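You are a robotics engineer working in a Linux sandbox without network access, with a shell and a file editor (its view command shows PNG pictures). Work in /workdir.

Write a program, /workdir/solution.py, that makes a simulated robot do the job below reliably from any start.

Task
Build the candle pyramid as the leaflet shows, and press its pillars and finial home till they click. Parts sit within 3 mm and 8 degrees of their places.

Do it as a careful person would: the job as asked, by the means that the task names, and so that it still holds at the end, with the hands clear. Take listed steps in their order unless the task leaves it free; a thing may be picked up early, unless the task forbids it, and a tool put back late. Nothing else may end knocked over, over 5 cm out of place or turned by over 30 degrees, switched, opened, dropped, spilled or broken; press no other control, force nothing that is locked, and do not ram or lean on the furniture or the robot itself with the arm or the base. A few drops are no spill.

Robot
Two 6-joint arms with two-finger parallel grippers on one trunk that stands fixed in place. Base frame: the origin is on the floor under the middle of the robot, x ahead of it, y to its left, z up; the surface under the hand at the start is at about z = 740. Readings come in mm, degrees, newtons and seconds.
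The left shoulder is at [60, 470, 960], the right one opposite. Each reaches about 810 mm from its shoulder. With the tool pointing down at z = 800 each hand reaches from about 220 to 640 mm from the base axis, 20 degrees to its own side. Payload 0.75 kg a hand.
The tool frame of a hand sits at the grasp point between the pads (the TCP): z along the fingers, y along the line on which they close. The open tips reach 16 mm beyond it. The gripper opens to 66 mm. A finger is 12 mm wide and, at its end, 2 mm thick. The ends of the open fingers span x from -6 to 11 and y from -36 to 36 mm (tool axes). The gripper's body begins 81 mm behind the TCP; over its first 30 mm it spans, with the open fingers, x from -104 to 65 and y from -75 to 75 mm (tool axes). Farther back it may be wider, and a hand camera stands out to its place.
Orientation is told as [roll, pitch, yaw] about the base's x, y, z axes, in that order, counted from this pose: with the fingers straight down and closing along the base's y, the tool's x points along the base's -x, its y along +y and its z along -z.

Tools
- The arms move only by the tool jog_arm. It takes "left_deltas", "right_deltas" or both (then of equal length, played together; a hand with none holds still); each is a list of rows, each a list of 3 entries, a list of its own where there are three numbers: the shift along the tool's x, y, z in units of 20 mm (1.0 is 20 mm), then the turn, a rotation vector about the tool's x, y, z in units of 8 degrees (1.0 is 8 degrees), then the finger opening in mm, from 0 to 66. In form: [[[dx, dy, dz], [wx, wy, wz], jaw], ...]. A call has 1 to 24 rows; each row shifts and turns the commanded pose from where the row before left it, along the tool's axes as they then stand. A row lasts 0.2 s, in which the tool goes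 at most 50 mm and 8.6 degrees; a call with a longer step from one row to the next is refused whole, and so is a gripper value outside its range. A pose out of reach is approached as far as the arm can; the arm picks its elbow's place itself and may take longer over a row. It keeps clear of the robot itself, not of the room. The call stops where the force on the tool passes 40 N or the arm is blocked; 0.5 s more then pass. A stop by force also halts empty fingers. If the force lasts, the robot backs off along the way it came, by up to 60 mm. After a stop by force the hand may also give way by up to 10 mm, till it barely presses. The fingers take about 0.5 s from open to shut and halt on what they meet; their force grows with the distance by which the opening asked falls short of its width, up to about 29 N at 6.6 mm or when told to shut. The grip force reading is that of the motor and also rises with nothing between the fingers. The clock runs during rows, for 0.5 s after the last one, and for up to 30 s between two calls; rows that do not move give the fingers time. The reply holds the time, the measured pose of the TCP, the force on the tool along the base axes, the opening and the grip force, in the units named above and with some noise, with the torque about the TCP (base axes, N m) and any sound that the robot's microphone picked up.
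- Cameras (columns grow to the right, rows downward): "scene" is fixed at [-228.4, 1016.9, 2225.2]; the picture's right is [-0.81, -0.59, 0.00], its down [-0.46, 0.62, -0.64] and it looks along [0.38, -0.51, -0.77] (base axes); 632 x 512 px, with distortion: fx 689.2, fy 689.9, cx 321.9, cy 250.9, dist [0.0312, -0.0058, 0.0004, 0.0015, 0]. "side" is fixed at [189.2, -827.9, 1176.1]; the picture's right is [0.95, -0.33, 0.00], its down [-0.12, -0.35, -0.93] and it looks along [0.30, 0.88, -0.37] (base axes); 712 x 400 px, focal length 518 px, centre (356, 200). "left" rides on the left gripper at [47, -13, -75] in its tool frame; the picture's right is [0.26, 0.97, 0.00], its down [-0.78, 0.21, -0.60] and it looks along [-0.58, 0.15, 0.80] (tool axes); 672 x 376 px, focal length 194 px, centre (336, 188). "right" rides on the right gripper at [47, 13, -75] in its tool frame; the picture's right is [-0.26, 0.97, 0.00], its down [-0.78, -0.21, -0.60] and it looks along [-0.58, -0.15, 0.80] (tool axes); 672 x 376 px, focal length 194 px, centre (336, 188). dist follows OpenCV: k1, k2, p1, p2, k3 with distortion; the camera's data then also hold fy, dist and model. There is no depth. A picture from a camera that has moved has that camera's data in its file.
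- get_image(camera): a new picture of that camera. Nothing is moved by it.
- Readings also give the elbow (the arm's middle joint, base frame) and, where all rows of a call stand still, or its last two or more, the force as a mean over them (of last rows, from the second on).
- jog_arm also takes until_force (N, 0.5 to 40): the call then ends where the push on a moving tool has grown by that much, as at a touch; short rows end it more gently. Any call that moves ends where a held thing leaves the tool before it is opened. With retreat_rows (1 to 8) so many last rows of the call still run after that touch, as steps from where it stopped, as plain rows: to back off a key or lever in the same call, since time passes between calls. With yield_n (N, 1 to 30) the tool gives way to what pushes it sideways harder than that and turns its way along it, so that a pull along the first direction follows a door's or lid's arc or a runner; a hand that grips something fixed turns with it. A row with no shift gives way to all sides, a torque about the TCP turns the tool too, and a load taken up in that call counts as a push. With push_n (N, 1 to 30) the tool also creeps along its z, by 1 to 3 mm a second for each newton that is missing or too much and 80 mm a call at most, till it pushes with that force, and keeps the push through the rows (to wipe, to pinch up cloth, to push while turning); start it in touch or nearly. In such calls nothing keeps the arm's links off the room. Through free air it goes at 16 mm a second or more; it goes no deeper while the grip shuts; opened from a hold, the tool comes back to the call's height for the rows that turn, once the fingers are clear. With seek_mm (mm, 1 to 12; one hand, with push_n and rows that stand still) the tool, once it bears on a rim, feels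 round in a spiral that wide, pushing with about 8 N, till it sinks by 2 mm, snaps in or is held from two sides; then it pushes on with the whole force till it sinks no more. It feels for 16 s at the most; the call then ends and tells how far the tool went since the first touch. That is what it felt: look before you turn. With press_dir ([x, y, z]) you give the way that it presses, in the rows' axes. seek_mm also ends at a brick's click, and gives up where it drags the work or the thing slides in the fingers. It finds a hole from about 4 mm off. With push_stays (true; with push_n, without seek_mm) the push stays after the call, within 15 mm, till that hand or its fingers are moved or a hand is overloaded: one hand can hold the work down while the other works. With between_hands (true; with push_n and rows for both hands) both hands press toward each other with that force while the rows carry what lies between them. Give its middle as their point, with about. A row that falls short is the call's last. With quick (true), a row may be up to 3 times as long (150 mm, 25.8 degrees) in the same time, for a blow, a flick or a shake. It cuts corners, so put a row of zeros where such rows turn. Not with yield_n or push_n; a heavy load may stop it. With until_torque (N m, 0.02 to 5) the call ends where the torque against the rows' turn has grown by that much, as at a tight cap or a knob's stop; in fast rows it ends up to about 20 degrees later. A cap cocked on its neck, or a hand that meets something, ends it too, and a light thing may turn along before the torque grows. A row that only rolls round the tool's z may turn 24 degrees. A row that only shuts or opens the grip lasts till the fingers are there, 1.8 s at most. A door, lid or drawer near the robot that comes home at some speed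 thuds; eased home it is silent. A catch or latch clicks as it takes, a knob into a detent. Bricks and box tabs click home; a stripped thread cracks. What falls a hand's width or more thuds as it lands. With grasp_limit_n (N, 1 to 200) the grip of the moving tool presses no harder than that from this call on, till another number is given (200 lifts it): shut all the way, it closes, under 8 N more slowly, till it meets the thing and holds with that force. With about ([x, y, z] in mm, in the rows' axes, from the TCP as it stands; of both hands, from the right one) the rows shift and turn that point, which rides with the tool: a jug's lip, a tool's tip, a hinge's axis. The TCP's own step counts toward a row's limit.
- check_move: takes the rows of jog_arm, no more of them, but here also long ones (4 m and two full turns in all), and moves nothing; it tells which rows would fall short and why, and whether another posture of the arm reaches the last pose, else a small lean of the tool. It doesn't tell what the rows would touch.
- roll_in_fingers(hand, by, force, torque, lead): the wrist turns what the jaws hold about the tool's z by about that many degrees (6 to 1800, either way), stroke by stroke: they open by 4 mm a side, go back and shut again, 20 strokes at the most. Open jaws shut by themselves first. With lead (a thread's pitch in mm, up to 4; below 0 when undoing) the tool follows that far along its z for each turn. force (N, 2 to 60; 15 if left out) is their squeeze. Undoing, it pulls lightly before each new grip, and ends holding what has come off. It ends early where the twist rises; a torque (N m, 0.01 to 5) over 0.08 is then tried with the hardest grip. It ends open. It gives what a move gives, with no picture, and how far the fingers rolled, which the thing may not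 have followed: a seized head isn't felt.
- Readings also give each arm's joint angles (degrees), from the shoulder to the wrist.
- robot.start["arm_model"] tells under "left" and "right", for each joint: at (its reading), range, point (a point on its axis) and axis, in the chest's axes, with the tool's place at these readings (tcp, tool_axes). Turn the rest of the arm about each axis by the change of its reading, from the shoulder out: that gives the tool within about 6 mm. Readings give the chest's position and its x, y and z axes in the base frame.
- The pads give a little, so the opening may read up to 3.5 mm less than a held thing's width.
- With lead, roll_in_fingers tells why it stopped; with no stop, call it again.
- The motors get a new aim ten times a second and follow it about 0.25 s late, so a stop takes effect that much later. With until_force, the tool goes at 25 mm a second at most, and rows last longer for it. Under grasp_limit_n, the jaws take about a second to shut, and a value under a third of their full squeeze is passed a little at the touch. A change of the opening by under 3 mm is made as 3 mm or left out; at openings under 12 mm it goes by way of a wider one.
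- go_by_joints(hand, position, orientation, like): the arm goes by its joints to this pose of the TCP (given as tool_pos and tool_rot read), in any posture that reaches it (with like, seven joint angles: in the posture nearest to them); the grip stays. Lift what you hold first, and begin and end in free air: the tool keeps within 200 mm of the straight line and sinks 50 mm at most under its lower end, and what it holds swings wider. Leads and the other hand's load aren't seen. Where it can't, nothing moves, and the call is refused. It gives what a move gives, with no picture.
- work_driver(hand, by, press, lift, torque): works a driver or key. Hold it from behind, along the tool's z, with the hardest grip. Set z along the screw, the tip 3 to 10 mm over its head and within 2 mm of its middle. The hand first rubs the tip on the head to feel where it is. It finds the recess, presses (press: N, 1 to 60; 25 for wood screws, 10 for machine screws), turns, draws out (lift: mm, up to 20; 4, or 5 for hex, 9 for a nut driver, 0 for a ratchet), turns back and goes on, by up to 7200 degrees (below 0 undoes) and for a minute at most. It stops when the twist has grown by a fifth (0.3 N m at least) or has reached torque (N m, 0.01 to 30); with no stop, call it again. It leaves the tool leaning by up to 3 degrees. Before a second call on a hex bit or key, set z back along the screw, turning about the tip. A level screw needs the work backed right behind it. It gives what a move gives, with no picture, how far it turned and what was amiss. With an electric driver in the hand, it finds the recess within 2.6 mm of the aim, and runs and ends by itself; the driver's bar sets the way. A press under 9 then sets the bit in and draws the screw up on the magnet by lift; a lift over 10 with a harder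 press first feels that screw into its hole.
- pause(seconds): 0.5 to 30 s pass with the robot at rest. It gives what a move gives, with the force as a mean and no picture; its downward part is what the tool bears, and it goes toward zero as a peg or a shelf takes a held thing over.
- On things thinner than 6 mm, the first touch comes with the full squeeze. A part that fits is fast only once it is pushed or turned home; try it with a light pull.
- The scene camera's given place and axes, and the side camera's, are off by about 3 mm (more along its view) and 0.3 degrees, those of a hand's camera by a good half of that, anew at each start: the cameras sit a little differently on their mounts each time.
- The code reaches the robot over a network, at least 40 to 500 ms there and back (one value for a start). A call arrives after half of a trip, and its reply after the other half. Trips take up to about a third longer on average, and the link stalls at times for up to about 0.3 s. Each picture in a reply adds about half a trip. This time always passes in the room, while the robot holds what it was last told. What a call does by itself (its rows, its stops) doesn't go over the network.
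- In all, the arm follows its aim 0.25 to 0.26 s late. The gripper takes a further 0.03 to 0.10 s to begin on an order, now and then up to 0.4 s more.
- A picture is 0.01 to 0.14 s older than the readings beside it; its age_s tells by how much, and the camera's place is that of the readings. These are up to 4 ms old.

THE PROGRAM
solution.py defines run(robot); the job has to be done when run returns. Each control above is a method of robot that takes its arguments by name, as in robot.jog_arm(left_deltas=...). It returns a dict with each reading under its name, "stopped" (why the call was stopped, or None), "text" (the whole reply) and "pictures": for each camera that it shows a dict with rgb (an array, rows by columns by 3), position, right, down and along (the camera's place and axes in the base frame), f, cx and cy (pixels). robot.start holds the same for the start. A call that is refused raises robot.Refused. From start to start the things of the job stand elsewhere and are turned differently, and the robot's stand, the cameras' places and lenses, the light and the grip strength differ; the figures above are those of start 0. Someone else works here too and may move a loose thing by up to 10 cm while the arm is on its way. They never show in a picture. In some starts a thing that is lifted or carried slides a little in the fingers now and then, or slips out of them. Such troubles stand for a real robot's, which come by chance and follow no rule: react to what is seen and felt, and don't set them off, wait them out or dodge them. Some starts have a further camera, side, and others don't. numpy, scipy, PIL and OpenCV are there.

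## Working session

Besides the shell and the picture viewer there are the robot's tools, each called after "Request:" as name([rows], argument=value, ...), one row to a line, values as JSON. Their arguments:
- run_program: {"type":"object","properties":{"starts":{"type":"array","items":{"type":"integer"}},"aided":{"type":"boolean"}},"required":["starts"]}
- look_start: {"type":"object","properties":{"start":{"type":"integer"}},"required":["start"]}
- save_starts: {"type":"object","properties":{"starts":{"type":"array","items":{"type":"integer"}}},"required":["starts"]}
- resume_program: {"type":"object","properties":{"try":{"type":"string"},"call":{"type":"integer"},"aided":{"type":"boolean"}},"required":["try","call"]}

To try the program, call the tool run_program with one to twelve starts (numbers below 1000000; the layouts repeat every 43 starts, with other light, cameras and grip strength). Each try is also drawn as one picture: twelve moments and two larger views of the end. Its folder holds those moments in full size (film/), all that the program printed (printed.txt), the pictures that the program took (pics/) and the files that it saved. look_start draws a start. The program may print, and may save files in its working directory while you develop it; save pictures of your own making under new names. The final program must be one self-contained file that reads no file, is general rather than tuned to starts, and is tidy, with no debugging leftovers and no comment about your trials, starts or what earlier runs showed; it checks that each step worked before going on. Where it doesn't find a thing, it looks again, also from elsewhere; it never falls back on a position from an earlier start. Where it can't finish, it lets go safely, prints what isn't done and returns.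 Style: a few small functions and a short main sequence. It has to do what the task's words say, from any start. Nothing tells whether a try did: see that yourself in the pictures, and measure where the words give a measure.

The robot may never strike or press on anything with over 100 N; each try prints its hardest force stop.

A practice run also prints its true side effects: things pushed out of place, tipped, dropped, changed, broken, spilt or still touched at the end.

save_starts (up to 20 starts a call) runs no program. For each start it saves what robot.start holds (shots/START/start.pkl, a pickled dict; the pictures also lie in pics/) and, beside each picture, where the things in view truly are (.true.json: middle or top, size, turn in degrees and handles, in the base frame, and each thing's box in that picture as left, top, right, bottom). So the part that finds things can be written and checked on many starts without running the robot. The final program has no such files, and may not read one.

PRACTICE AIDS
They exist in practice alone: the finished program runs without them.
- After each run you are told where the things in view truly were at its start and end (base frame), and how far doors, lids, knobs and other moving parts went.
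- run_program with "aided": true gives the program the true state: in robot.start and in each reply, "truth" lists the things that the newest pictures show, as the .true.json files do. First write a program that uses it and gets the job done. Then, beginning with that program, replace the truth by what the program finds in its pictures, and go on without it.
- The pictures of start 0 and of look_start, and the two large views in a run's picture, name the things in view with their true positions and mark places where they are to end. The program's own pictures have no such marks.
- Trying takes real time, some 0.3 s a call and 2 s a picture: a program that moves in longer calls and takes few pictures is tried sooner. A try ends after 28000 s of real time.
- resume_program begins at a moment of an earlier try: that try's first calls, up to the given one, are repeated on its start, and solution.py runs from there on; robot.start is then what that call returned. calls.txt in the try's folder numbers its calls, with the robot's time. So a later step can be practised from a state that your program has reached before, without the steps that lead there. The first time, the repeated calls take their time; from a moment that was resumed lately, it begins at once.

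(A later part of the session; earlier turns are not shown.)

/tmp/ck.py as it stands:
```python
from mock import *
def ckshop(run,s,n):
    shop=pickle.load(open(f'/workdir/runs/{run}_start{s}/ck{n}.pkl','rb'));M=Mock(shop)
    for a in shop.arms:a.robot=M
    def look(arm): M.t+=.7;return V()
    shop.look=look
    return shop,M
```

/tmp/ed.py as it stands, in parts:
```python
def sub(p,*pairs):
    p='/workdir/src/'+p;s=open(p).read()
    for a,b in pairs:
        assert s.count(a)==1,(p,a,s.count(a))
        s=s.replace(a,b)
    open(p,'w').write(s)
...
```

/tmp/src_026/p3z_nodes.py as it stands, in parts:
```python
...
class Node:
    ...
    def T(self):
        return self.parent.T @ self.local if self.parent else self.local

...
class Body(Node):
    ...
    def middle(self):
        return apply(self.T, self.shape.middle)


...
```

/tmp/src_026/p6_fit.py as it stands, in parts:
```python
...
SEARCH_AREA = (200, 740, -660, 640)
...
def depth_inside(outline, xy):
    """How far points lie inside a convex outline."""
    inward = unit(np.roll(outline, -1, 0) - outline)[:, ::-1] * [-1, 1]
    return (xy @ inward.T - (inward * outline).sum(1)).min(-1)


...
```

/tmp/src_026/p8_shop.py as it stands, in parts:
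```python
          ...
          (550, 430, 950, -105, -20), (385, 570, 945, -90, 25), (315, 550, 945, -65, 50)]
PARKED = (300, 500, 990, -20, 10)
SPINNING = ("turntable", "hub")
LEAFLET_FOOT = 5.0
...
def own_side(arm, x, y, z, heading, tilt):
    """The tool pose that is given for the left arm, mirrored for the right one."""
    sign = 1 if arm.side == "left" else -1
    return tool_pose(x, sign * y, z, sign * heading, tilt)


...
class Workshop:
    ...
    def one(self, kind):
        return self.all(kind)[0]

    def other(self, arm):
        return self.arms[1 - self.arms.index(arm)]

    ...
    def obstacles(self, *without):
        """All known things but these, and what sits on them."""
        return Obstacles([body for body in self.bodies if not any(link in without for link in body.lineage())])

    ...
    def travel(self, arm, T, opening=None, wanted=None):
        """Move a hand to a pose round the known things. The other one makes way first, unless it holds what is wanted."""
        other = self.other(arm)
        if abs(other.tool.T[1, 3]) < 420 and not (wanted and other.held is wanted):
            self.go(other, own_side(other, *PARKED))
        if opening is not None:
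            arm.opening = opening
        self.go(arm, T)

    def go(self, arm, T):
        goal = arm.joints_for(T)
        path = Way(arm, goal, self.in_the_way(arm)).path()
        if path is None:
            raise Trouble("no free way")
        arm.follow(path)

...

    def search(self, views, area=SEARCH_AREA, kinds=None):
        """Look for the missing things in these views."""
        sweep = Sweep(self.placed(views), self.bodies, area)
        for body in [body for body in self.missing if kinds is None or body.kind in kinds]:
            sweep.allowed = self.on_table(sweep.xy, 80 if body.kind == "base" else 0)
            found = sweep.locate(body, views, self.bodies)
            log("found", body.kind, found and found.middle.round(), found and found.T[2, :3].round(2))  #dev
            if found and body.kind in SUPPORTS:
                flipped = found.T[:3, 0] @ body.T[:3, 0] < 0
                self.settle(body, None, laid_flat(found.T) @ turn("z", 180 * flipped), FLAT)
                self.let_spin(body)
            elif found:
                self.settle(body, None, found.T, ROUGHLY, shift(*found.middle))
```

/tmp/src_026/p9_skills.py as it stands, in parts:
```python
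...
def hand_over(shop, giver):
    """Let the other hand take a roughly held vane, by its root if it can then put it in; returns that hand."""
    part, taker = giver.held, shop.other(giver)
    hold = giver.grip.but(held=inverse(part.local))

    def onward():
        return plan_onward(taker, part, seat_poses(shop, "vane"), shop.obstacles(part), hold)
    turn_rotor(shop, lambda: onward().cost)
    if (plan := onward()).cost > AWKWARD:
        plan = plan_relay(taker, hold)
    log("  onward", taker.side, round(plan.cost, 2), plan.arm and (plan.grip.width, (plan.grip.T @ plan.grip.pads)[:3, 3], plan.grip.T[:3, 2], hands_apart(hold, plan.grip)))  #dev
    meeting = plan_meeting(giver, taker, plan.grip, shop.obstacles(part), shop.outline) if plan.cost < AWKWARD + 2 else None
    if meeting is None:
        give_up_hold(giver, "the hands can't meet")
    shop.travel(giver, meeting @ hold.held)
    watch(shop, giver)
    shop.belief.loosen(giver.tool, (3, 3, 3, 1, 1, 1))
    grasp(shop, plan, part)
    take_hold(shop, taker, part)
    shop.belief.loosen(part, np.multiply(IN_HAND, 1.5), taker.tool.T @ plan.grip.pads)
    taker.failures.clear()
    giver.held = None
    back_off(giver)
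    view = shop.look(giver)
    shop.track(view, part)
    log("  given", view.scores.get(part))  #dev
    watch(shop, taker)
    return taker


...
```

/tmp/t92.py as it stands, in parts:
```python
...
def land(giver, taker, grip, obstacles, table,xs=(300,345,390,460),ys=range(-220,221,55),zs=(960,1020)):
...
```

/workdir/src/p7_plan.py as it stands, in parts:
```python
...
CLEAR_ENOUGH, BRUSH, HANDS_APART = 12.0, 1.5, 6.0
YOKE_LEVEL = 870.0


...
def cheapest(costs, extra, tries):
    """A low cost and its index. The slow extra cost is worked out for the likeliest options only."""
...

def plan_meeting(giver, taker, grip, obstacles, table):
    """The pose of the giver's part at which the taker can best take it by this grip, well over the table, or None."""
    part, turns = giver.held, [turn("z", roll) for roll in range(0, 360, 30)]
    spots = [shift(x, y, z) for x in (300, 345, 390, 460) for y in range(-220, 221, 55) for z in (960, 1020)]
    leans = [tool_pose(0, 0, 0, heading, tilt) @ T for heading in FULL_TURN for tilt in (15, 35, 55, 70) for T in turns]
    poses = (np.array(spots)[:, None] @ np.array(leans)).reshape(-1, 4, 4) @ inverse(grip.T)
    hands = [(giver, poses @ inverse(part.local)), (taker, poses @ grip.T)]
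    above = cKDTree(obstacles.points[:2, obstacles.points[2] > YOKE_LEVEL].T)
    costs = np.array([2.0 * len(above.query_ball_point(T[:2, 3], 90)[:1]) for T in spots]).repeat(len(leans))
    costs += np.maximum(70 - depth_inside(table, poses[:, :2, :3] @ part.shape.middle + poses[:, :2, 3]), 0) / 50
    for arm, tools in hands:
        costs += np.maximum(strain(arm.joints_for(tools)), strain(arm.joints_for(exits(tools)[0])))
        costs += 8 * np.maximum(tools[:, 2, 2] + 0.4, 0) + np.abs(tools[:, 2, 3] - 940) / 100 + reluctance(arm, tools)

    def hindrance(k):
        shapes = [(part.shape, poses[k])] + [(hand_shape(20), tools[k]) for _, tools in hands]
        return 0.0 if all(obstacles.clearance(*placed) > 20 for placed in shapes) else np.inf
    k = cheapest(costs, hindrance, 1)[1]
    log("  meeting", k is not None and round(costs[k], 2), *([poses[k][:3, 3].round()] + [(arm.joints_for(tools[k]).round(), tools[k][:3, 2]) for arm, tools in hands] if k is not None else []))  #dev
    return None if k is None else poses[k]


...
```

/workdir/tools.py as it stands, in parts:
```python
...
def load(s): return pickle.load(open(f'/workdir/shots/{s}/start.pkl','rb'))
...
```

```bash
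cd /tmp; export OMP_NUM_THREADS=1 OPENBLAS_NUM_THREADS=1; cat > t97.py <<'E'
from t92 import *
for c in pickle.load(open('/tmp/meet.pkl','rb')):
    g,t,grip,ob,table,cur=pickle.loads(c);out=[]
    costs,depth,mid,h=land(g,t,grip,ob,table,xs=(300,345,390,430,470),ys=range(-220,276,55));far=np.linalg.norm(mid[:,:2]-cur[3],axis=1)
    for w,m in ((40,100),(25,100),(18,100),(25,120)):
        total=costs+np.maximum(m-depth,0)/w+np.maximum(150-far,0)/40+np.linalg.norm(mid-g.held.middle,axis=1)/250
        cost,k=cheapest(total,h,1)
        out.append('%4.1f (%d,%d,%d) d%d f%d'%(costs[k],*mid[k],depth[k],far[k]))
    print(cur[1],cur[3],g.side[0],g.grip.width,grip.width,g.held.middle.round(),' | '.join(out))
E
time python3 t97.py
```

```text
442 [365.  43.] l 10 5 [603. 431. 791.]  1.1 (343,201,942) d91 f160 |  1.5 (352,201,942) d100 f158 |  1.5 (352,201,942) d100 f158 |  1.9 (400,203,949) d148 f164
442 [340.  -2.] l 1.6 5 [564. 277. 800.]  1.4 (347,193,939) d95 f195 |  1.4 (347,193,939) d95 f195 |  1.4 (347,193,939) d95 f195 |  1.4 (347,193,939) d95 f195
444 [410.  70.] l 29 1.6 [660. 427. 802.]  1.4 (342,237,941) d39 f180 |  2.3 (421,-121,938) d121 f191 |  2.3 (421,-121,938) d121 f191 |  2.3 (421,-121,938) d121 f191
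444 [410.  70.] r 1.6 5 [ 377. -179.  944.]  2.3 (415,-184,964) d115 f254 |  2.3 (415,-184,964) d115 f254 |  2.3 (415,-184,964) d115 f254 |  2.4 (419,-177,964) d119 f247
445 [406.  25.] l 1.6 5 [373. 356. 789.]  1.6 (384,191,941) d76 f167 |  1.6 (384,191,941) d76 f167 |  1.7 (406,-122,941) d103 f147 |  1.9 (443,-170,941) d141 f199
445 [407.  25.] l 29 1.6 [659. 337. 804.]  1.1 (392,182,941) d85 f158 |  1.1 (392,182,941) d85 f158 |  1.1 (392,182,941) d85 f158 |  2.5 (432,182,1001) d125 f159
445 [407.  25.] r 1.6 5 [ 319. -488.  975.]  2.7 (374,-232,955) d73 f260 |  3.4 (419,-177,1024) d118 f202 |  3.4 (419,-177,1024) d118 f202 |  3.4 (422,-169,1024) d120 f194
447 [415. -32.] l 5 10 [539. 327. 807.]  1.0 (450,133,924) d150 f169 |  1.0 (450,133,924) d150 f169 |  1.0 (450,133,924) d150 f169 |  1.0 (450,133,924) d150 f169
447 [415. -32.] r 10 1.6 [441. 133. 931.]  1.9 (411,197,949) d110 f229 |  1.9 (411,197,949) d110 f229 |  1.9 (411,197,949) d110 f229 |  2.2 (460,195,943) d159 f231
447 [415. -32.] l 1.6 5 [ 380.  196. 1001.]  1.7 (402,198,963) d101 f230 |  1.7 (402,198,963) d101 f230 |  1.7 (402,198,963) d101 f230 |  1.8 (466,145,964) d165 f184
447 [415. -32.] l 5 1.6 [396. 315. 805.]  1.1 (397,182,935) d96 f215 |  1.1 (397,182,935) d96 f215 |  1.1 (397,182,935) d96 f215 |  1.2 (444,119,933) d143 f154
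447 [415. -32.] r 1.6 10 [400. 183. 939.]  1.2 (431,190,955) d130 f222 |  1.2 (431,190,955) d130 f222 |  1.2 (431,190,955) d130 f222 |  1.2 (431,190,955) d130 f222
447 [415. -32.] l 10 5 [418. 143. 974.]  0.9 (425,170,954) d124 f202 |  0.9 (425,170,954) d124 f202 |  0.9 (425,170,954) d124 f202 |  0.9 (425,170,954) d124 f202
448 [411. -15.] l 1.6 5 [345. 262. 785.]  2.6 (404,202,963) d100 f217 |  2.6 (404,202,963) d100 f217 |  2.6 (404,202,963) d100 f217 |  2.7 (438,203,950) d134 f219
448 [412. -15.] l 1.6 5 [305. 264. 987.]  2.5 (404,202,963) d100 f217 |  2.5 (404,202,963) d100 f217 |  2.5 (404,202,963) d100 f217 |  2.8 (438,203,950) d134 f219
449 [421. -50.] l 5 1.6 [390. 271. 801.]  1.1 (397,182,935) d89 f233 |  1.1 (397,182,935) d89 f233 |  1.1 (397,182,935) d89 f233 |  1.5 (444,119,933) d136 f171
449 [421. -50.] r 1.6 10 [397. 182. 936.]  1.6 (432,140,975) d124 f190 |  1.6 (432,140,975) d124 f190 |  1.6 (432,140,975) d124 f190 |  1.6 (432,140,975) d124 f190
449 [421. -50.] l 10 5 [421. 140. 975.]  1.0 (412,122,935) d104 f173 |  1.0 (412,122,935) d104 f173 |  1.0 (412,122,935) d104 f173 |  1.5 (462,160,945) d154 f215
449 [420. -50.] l 5 1.6 [437. 277. 802.]  1.1 (397,182,935) d89 f233 |  1.2 (444,119,933) d136 f171 |  1.2 (444,119,933) d136 f171 |  1.2 (444,119,933) d136 f171
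449 [420. -50.] r 1.6 10 [398. 182. 936.]  1.2 (427,143,972) d119 f194 |  1.2 (427,143,972) d119 f194 |  1.2 (427,143,972) d119 f194 |  1.2 (427,143,972) d119 f194
449 [420. -50.] l 10 5 [415. 144. 973.]  0.9 (423,162,962) d115 f212 |  0.9 (423,162,962) d115 f212 |  0.9 (423,162,962) d115 f212 |  0.9 (423,162,962) d115 f212
451 [331.  26.] l 19 1.6 [541. 251. 787.]  0.6 (468,75,937) d264 f146 |  0.6 (468,75,937) d264 f146 |  0.6 (468,75,937) d264 f146 |  0.6 (468,75,937) d264 f146
451 [331.  26.] r 1.6 5 [303. 247. 946.]  1.3 (334,189,969) d130 f163 |  1.3 (334,189,969) d130 f163 |  1.3 (334,189,969) d130 f163 |  1.3 (334,189,969) d130 f163
452 [461.  27.] l 19 1.6 [603. 406. 787.]  1.0 (388,187,943) d30 f176 |  2.0 (476,-95,997) d119 f123 |  2.0 (476,-95,997) d119 f123 |  2.0 (476,-95,997) d119 f123
452 [461.  27.] r 1.6 5 [388. 187. 944.]  2.2 (429,190,973) d71 f165 |  2.2 (429,190,973) d71 f165 |  2.4 (478,140,979) d120 f114 |  2.4 (478,140,979) d120 f114
454 [354.  29.] l 19 1.6 [605. 390. 790.]  1.5 (357,184,939) d109 f155 |  1.5 (357,184,939) d109 f155 |  1.5 (357,184,939) d109 f155 |  1.5 (357,184,939) d109 f155
454 [354.  29.] r 1.6 5 [ 329. -216.  936.]  1.5 (365,-185,976) d117 f214 |  1.5 (365,-185,976) d117 f214 |  1.5 (365,-185,976) d117 f214 |  1.5 (369,-179,976) d121 f208
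455 [412.  47.] l 1.6 5 [679. 401. 794.]  1.4 (401,197,936) d96 f150 |  1.4 (401,197,936) d96 f150 |  1.4 (401,197,936) d96 f150 |  1.4 (401,197,936) d96 f150
457 [408.   2.] l 10 5 [680. 355. 786.]  1.5 (408,194,943) d100 f192 |  1.5 (408,194,943) d100 f192 |  1.5 (408,194,943) d100 f192 |  1.7 (430,139,932) d122 f138
458 [400.  36.] l 10 1.6 [469. 248. 793.]  1.3 (477,-85,958) d182 f144 |  1.3 (477,-85,958) d182 f144 |  1.3 (477,-85,958) d182 f144 |  1.3 (477,-85,958) d182 f144
458 [400.  36.] r 1.6 5 [ 319. -489.  977.]  2.5 (370,-238,969) d72 f275 |  2.5 (370,-238,969) d72 f275 |  3.4 (419,-177,1024) d122 f214 |  3.4 (419,-177,1024) d122 f214
459 [412.  52.] l 19 1.6 [381. 531. 787.]  0.9 (357,189,947) d47 f147 |  1.4 (410,-166,937) d99 f218 |  1.4 (410,-166,937) d99 f218 |  2.0 (432,-92,996) d121 f145
459 [412.  52.] r 1.6 5 [ 316. -489.  969.]  1.5 (418,-172,973) d107 f225 |  1.5 (418,-172,973) d107 f225 |  1.5 (418,-172,973) d107 f225 |  1.8 (458,-172,973) d147 f229
463 [412.  28.] l 1.6 5 [660. 386. 785.]  2.2 (398,-160,955) d94 f188 |  2.2 (398,-160,955) d94 f188 |  2.5 (438,-160,955) d134 f189 |  2.5 (438,-160,955) d134 f189
463 [412.  28.] r 1.6 5 [ 600. -473.  786.]  1.8 (419,-179,944) d115 f207 |  1.8 (419,-179,944) d115 f207 |  1.8 (419,-179,944) d115 f207 |  1.9 (462,-171,944) d158 f205
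464 [405. -15.] l 1.6 5 [518. 483. 782.]  2.2 (349,141,955) d45 f166 |  3.6 (464,136,1001) d160 f162 |  3.6 (464,136,1001) d160 f162 |  3.6 (464,136,1001) d160 f162
465 [353.  79.] l 10 1.6 [624. 533. 784.]  0.9 (410,-95,940) d161 f183 |  0.9 (410,-95,940) d161 f183 |  0.9 (410,-95,940) d161 f183 |  0.9 (410,-95,940) d161 f183
465 [353.  79.] r 1.6 5 [ 327. -215.  934.]  1.5 (359,-195,968) d108 f274 |  1.5 (359,-195,968) d108 f274 |  1.5 (359,-195,968) d108 f274 |  1.6 (376,-176,968) d126 f256
real	0m23.088s
user	0m20.512s
sys	0m2.241s
```

```bash
cd /tmp; export OMP_NUM_THREADS=1 OPENBLAS_NUM_THREADS=1; cat > e1.py <<'E'
from ed import *
sub('p7_plan.py',
('''def plan_meeting(giver, taker, grip, obstacles, table):
    """The pose of the giver's part at which the taker can best take it by this grip, well over the table, or None."""
''','''def plan_meeting(giver, taker, grip, obstacles, fall_risk):
    """The pose of the giver's part at which the taker can best take it by this grip, or None."""
'''),
('''for x in (300, 345, 390, 460) for y''','''for x in (300, 345, 390, 430, 470) for y'''),
('''    above = cKDTree(obstacles.points[:2, obstacles.points[2] > YOKE_LEVEL].T)
    costs = np.array([2.0 * len(above.query_ball_point(T[:2, 3], 90)[:1]) for T in spots]).repeat(len(leans))
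    costs += np.maximum(70 - depth_inside(table, poses[:, :2, :3] @ part.shape.middle + poses[:, :2, 3]), 0) / 50
''','''    middles = poses[:, :3, :3] @ part.shape.middle + poses[:, :3, 3]
    costs = fall_risk(middles[:, :2]) + np.linalg.norm(middles - part.middle, axis=1) / 250
'''),
('''YOKE_LEVEL = 870.0
''',''))
sub('p8_shop.py',
('''PARKED = (300, 500, 990, -20, 10)
''','''PARKED, PARKED_OVER_TABLE = (300, 500, 990, -20, 10), (460, 450, 965, -10, 10)
'''),
('''self.go(other, own_side(other, *PARKED))''','''self.go(other, own_side(other, *(PARKED_OVER_TABLE if other.held else PARKED)))'''),
('''    def search(self, views, area=SEARCH_AREA, kinds=None):''','''    def fall_risk(self, xy):
        """The cost of places over which a part that slips out might leave the table or hit the pyramid."""
        from_pyramid = np.linalg.norm(xy - self.one("base").T[:2, 3], axis=-1)
        return np.maximum(100 - depth_inside(self.outline, xy), 0) / 22 + np.maximum(150 - from_pyramid, 0) / 40

    def search(self, views, area=SEARCH_AREA, kinds=None):'''))
sub('p9_skills.py',
('''shop.obstacles(part), shop.outline)''','''shop.obstacles(part), shop.fall_risk)'''))
E
python3 e1.py; grep -n YOKE_LEVEL /workdir/src/*; cat /tmp/ck.py; cat /workdir/devsol.py; cat /tmp/t19.py; ls /workdir/runs | tail -40
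```

```text
from mock import *
def ckshop(run,s,n):
    shop=pickle.load(open(f'/workdir/runs/{run}_start{s}/ck{n}.pkl','rb'));M=Mock(shop)
    for a in shop.arms:a.robot=M
    def look(arm): M.t+=.7;return V()
    shop.look=look
    return shop,M
import sys; sys.path.insert(0,'/workdir')
import lib
from lib import *
from rec import Rec
import traceback,time
_press=lib.press_home
def press(shop,part):
    part.presses=getattr(part,'presses',0)+1
    try: _press(shop,part)
    finally:
        if part.presses>=5: part.clicked=True
lib.G['press_home']=press
_build=lib.build
def build(shop):
    while (r:=_build(shop)) and r.split()[0] in ('fir','toadstool','snowman','candle','vane') and r.split()[0] not in DEV['skip']:
        log('GIVING UP',r);DEV['skip'].append(r.split()[0]);lib.clear_hands(shop)
        for b in list(shop.missing): shop.missing.remove(b);shop.things.remove(b)
    return r
lib.G['build']=build
_step=lib.dev_step
def step(shop,name):
    _step(shop,name)
    if time.time()-DEV['R'].t0>DEV['limit']: raise TimeoutError
lib.G['dev_step']=step
def run(robot):
    R=DEV['R']=Rec(robot);start=int(os.getcwd().split('start')[-1])
    DEV['skip']=[];DEV['limit']=125*60
    try: lib.run(R)
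    except Exception: R.pr(traceback.format_exc())
    print('ok',R.t)
from mock import *
keep=sys.argv[2].split(',')
def lg(*a):
    if a[0].strip() in keep: print('%.1f'%(time.time()-t0),*a)
lib.G["log"]=lg;lib.G["TRIES"]=6
for s in eval(sys.argv[1]):
    shop,M=mockshop(s%100)
    if s>=100: scatter(shop,s,s//100%5)
    t0=time.time();r=build(shop);print('==',s,r,'cpu %.0f sim %.0f calls %d'%(time.time()-t0,M.t,M.calls),shop.one('base').T[:2,3],flush=True)
020_start441
021_start439
022_start439
023_start439
024_start442
024_start443
024_start444
024_start445
024_start446
024_start447
024_start448
024_start449
024_start450
024_start451
024_start452
024_start453
025_start454
025_start455
025_start456
025_start457
025_start458
025_start459
025_start460
025_start461
025_start462
025_start463
025_start464
025_start465
026_start466
026_start467
026_start468
026_start469
026_start470
026_start471
026_start472
026_start473
026_start474
026_start475
026_start476
026_start477
```

```bash
cd /tmp; export OMP_NUM_THREADS=1 OPENBLAS_NUM_THREADS=1; (timeout 550 python3 t19.py "[203,305,117]" "TROUBLE,rotor,handier,meeting" > m1.txt 2>&1 &) ; timeout 550 python3 t19.py "[412,229,133]" "TROUBLE,rotor,handier,meeting" > m2.txt 2>&1; sleep 20; cut -c1-110 m1.txt m2.txt
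```

```text
16.5   meeting 2.02 [462. 129. 949.] (array([-19.,  26.,  96., -72.,  65., -76.]), array([-0.09, -0.87, -0.48]
36.6   meeting 2.93 [365. 219. 946.] (array([ -5.,  16., 108., -55.,  95.,  46.]), array([-0.48, -0.76, -0.44]
== 203 None cpu 40 sim 690 calls 325 [359.99  29.98]
18.9   meeting 2.73 [450. 175. 956.] (array([ -17.,   33.,   86.,  -46.,   93., -111.]), array([-0.56, -0.61, 
35.3   meeting 2.3 [418. 227. 937.] (array([-32.,  21.,  82.,  -7.,  82., -96.]), array([-0.16, -0.09, -0.98])
36.2   meeting 2.4 [417. 214. 940.] (array([ 63.,  47.,  48., -25.,  30., -88.]), array([ 0.57,  0.66, -0.5 ])
41.0   meeting 1.76 [442. 177. 955.] (array([-34.,   5., 101.,  -3.,  62.,  13.]), array([ 0.12, -0.17, -0.98]
43.5   meeting 1.91 [435. 196. 953.] (array([ 66.,  58.,  33., -36.,  39.,  20.]), array([ 0.66,  0.57, -0.49]
62.2   handier finial [4, 20, 27, 27] 0.8 10.6
== 305 None cpu 65 sim 762 calls 355 [408.08  24.07]
19.8   meeting 2.31 [368. 165. 959.] (array([-14.,  24., 107., -58.,  88.,  89.]), array([-0.53, -0.75, -0.39]
21.8   meeting 1.94 [455.  75. 956.] (array([-25.,  37.,  75., -66.,  76.,  69.]), array([-0.32, -0.84, -0.44]
34.9   meeting 3.23 [ 385.  185. 1014.] (array([-74.,   2., 129.,  82.,  57.,  31.]), array([ 0.89, -0.06, -0.
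36.0   meeting 2.86 [ 415. -165.  953.] (array([16., 36., 82., 62., 93., 30.]), array([-0.49,  0.78, -0.38])) 
== 412 None cpu 42 sim 743 calls 341 [353.98  29.97]
31.4   meeting 3.51 [ 404. -118.  900.] (array([ -73.,   58.,   44.,   64.,   69., -104.]), array([ 0.91, -0.0
32.4   meeting 3.48 [410. 213. 946.] (array([ 66.,  53.,  42., -47.,  34., -55.]), array([ 0.68,  0.59, -0.44]
40.9   meeting 4.15 [468. -95. 944.] (array([-42.,  49.,  37., -26.,  62., 130.]), array([ 0.19, -0.61, -0.77]
41.8   meeting 1.88 [ 454. -173.  953.] (array([13., 32., 91., 67., 83., 38.]), array([-0.25,  0.9 , -0.37])) 
== 229 None cpu 46 sim 760 calls 343 [413.98  53.97]
29.4   rotor 60.0 3.2189933576591203
30.1   rotor 30.0 2.851619751598017
30.7   meeting 3.35 [ 450.  175. 1007.] (array([-20.,  28.,  66., -41.,  93.,  92.]), array([-0.29, -0.5 , -0.
== 133 None cpu 34 sim 708 calls 332 [407.93  23.95]
```

```bash
cd /workdir; cp solution.py /tmp/solution_026.py; cp -r src /tmp/src_027; cp devsol.py solution.py; cat lib.py | head -40; cat /tmp/sum.sh
```

```text
import re,copy,collections,contextlib,math,numpy as np,cv2,json,os,itertools,functools,glob
from scipy.spatial.transform import Rotation
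from scipy.spatial import cKDTree
cv2.setNumThreads(1)
G=globals()
def src(n): return open(os.environ.get('SRC','/workdir/src')+'/'+n).read()
def _ex(n): exec(compile(src(n).replace('~','') if n.endswith('txt') else src(n),'/workdir/src/'+n,'exec'),G)
for n in ('p1_geo.py','p2_shapes.py','p3_parts.txt'): _ex(n)
SOLIDS['other finger']=mirrored(SOLIDS['finger'])
SHAPES={k:Shape(v) for k,v in SOLIDS.items()}
PIXEL_OFFSET=0.5
RGB=np.array([(150,172,150),(85,45,25),(205,175,105),(205,195,150),(200,195,188),(160,30,25),(25,80,35),(170,120,30),(45,30,15),(22,22,20)],float)
LIGHTNESS=np.r_[np.log(RGB.mean(1)),5.0]
COLOURS=json.load(open('/workdir/colours.json'))
for n in sorted(os.listdir(os.environ.get('SRC','/workdir/src'))):
    if n>'p3z' and n.endswith('.py'): _ex(n)
COLOUR_FIT=colour_table()
if "lenient_table" in G: LENIENT_FIT=lenient_table()
DEV=dict(R=None,quiet=False)
def log(*a):
    R=DEV['R']
    if R: R.pr(*a)
    elif not DEV['quiet']: print(*a)
def dev_look(shop,arm,view,doubted):
    R=DEV['R']
    if R:
        R.note(what='look',side=arm.side,T=view.T.copy(),gain=arm.gain,bodies=[(b.kind,b.T.copy(),view.scores.get(b),b is arm.held) for b in shop.bodies+arm.fingers],q=arm.q.copy(),tool=arm.tool.T.copy())
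        d=[(b.kind,int(view.scores[b][0]),round(float(view.scores[b][1]),2)) for b in doubted if 'finger' not in b.kind]
        if d: R.pr('   doubted',*d)
np.set_printoptions(precision=2,suppress=True,linewidth=200,legacy='1.25')
import pickle
def dev_follow(arm,error,heading,free):
    R=DEV['R']
    if R:
        R.note(what='go',side=arm.side,error=error,q=arm.q.copy(),aim=arm.aim.copy(),heading=heading,trim=arm.trim.copy(),free=free,held=arm.held and arm.held.kind)
        if free and (arm.astray or abs(error).max()>1.5): R.pr('  astray',error)
def dev_step(shop,name):
    R=DEV['R'];log('STEP',name)
    if R:
        for a in shop.arms:a.robot=None
#!/bin/bash
for d in /workdir/runs/$1_start*; do s=${d##*start}; echo "== $s snaps $(grep -c 'heard:.*snap' $d/out.txt) thuds $(grep -c 'heard:.*thud' $d/out.txt) $(tail -1 $d/out.txt | cut -d']' -f1)]"; grep "TROUBLE\|GIVING\|Traceback\|thud" $d/out.txt | sed -E 's/^\[([0-9]+) [0-9]+ [0-9]+\] +(TROUBLE )?/\1 /' | cut -c1-${W:-75} | tr '\n' ';'; echo; done
```

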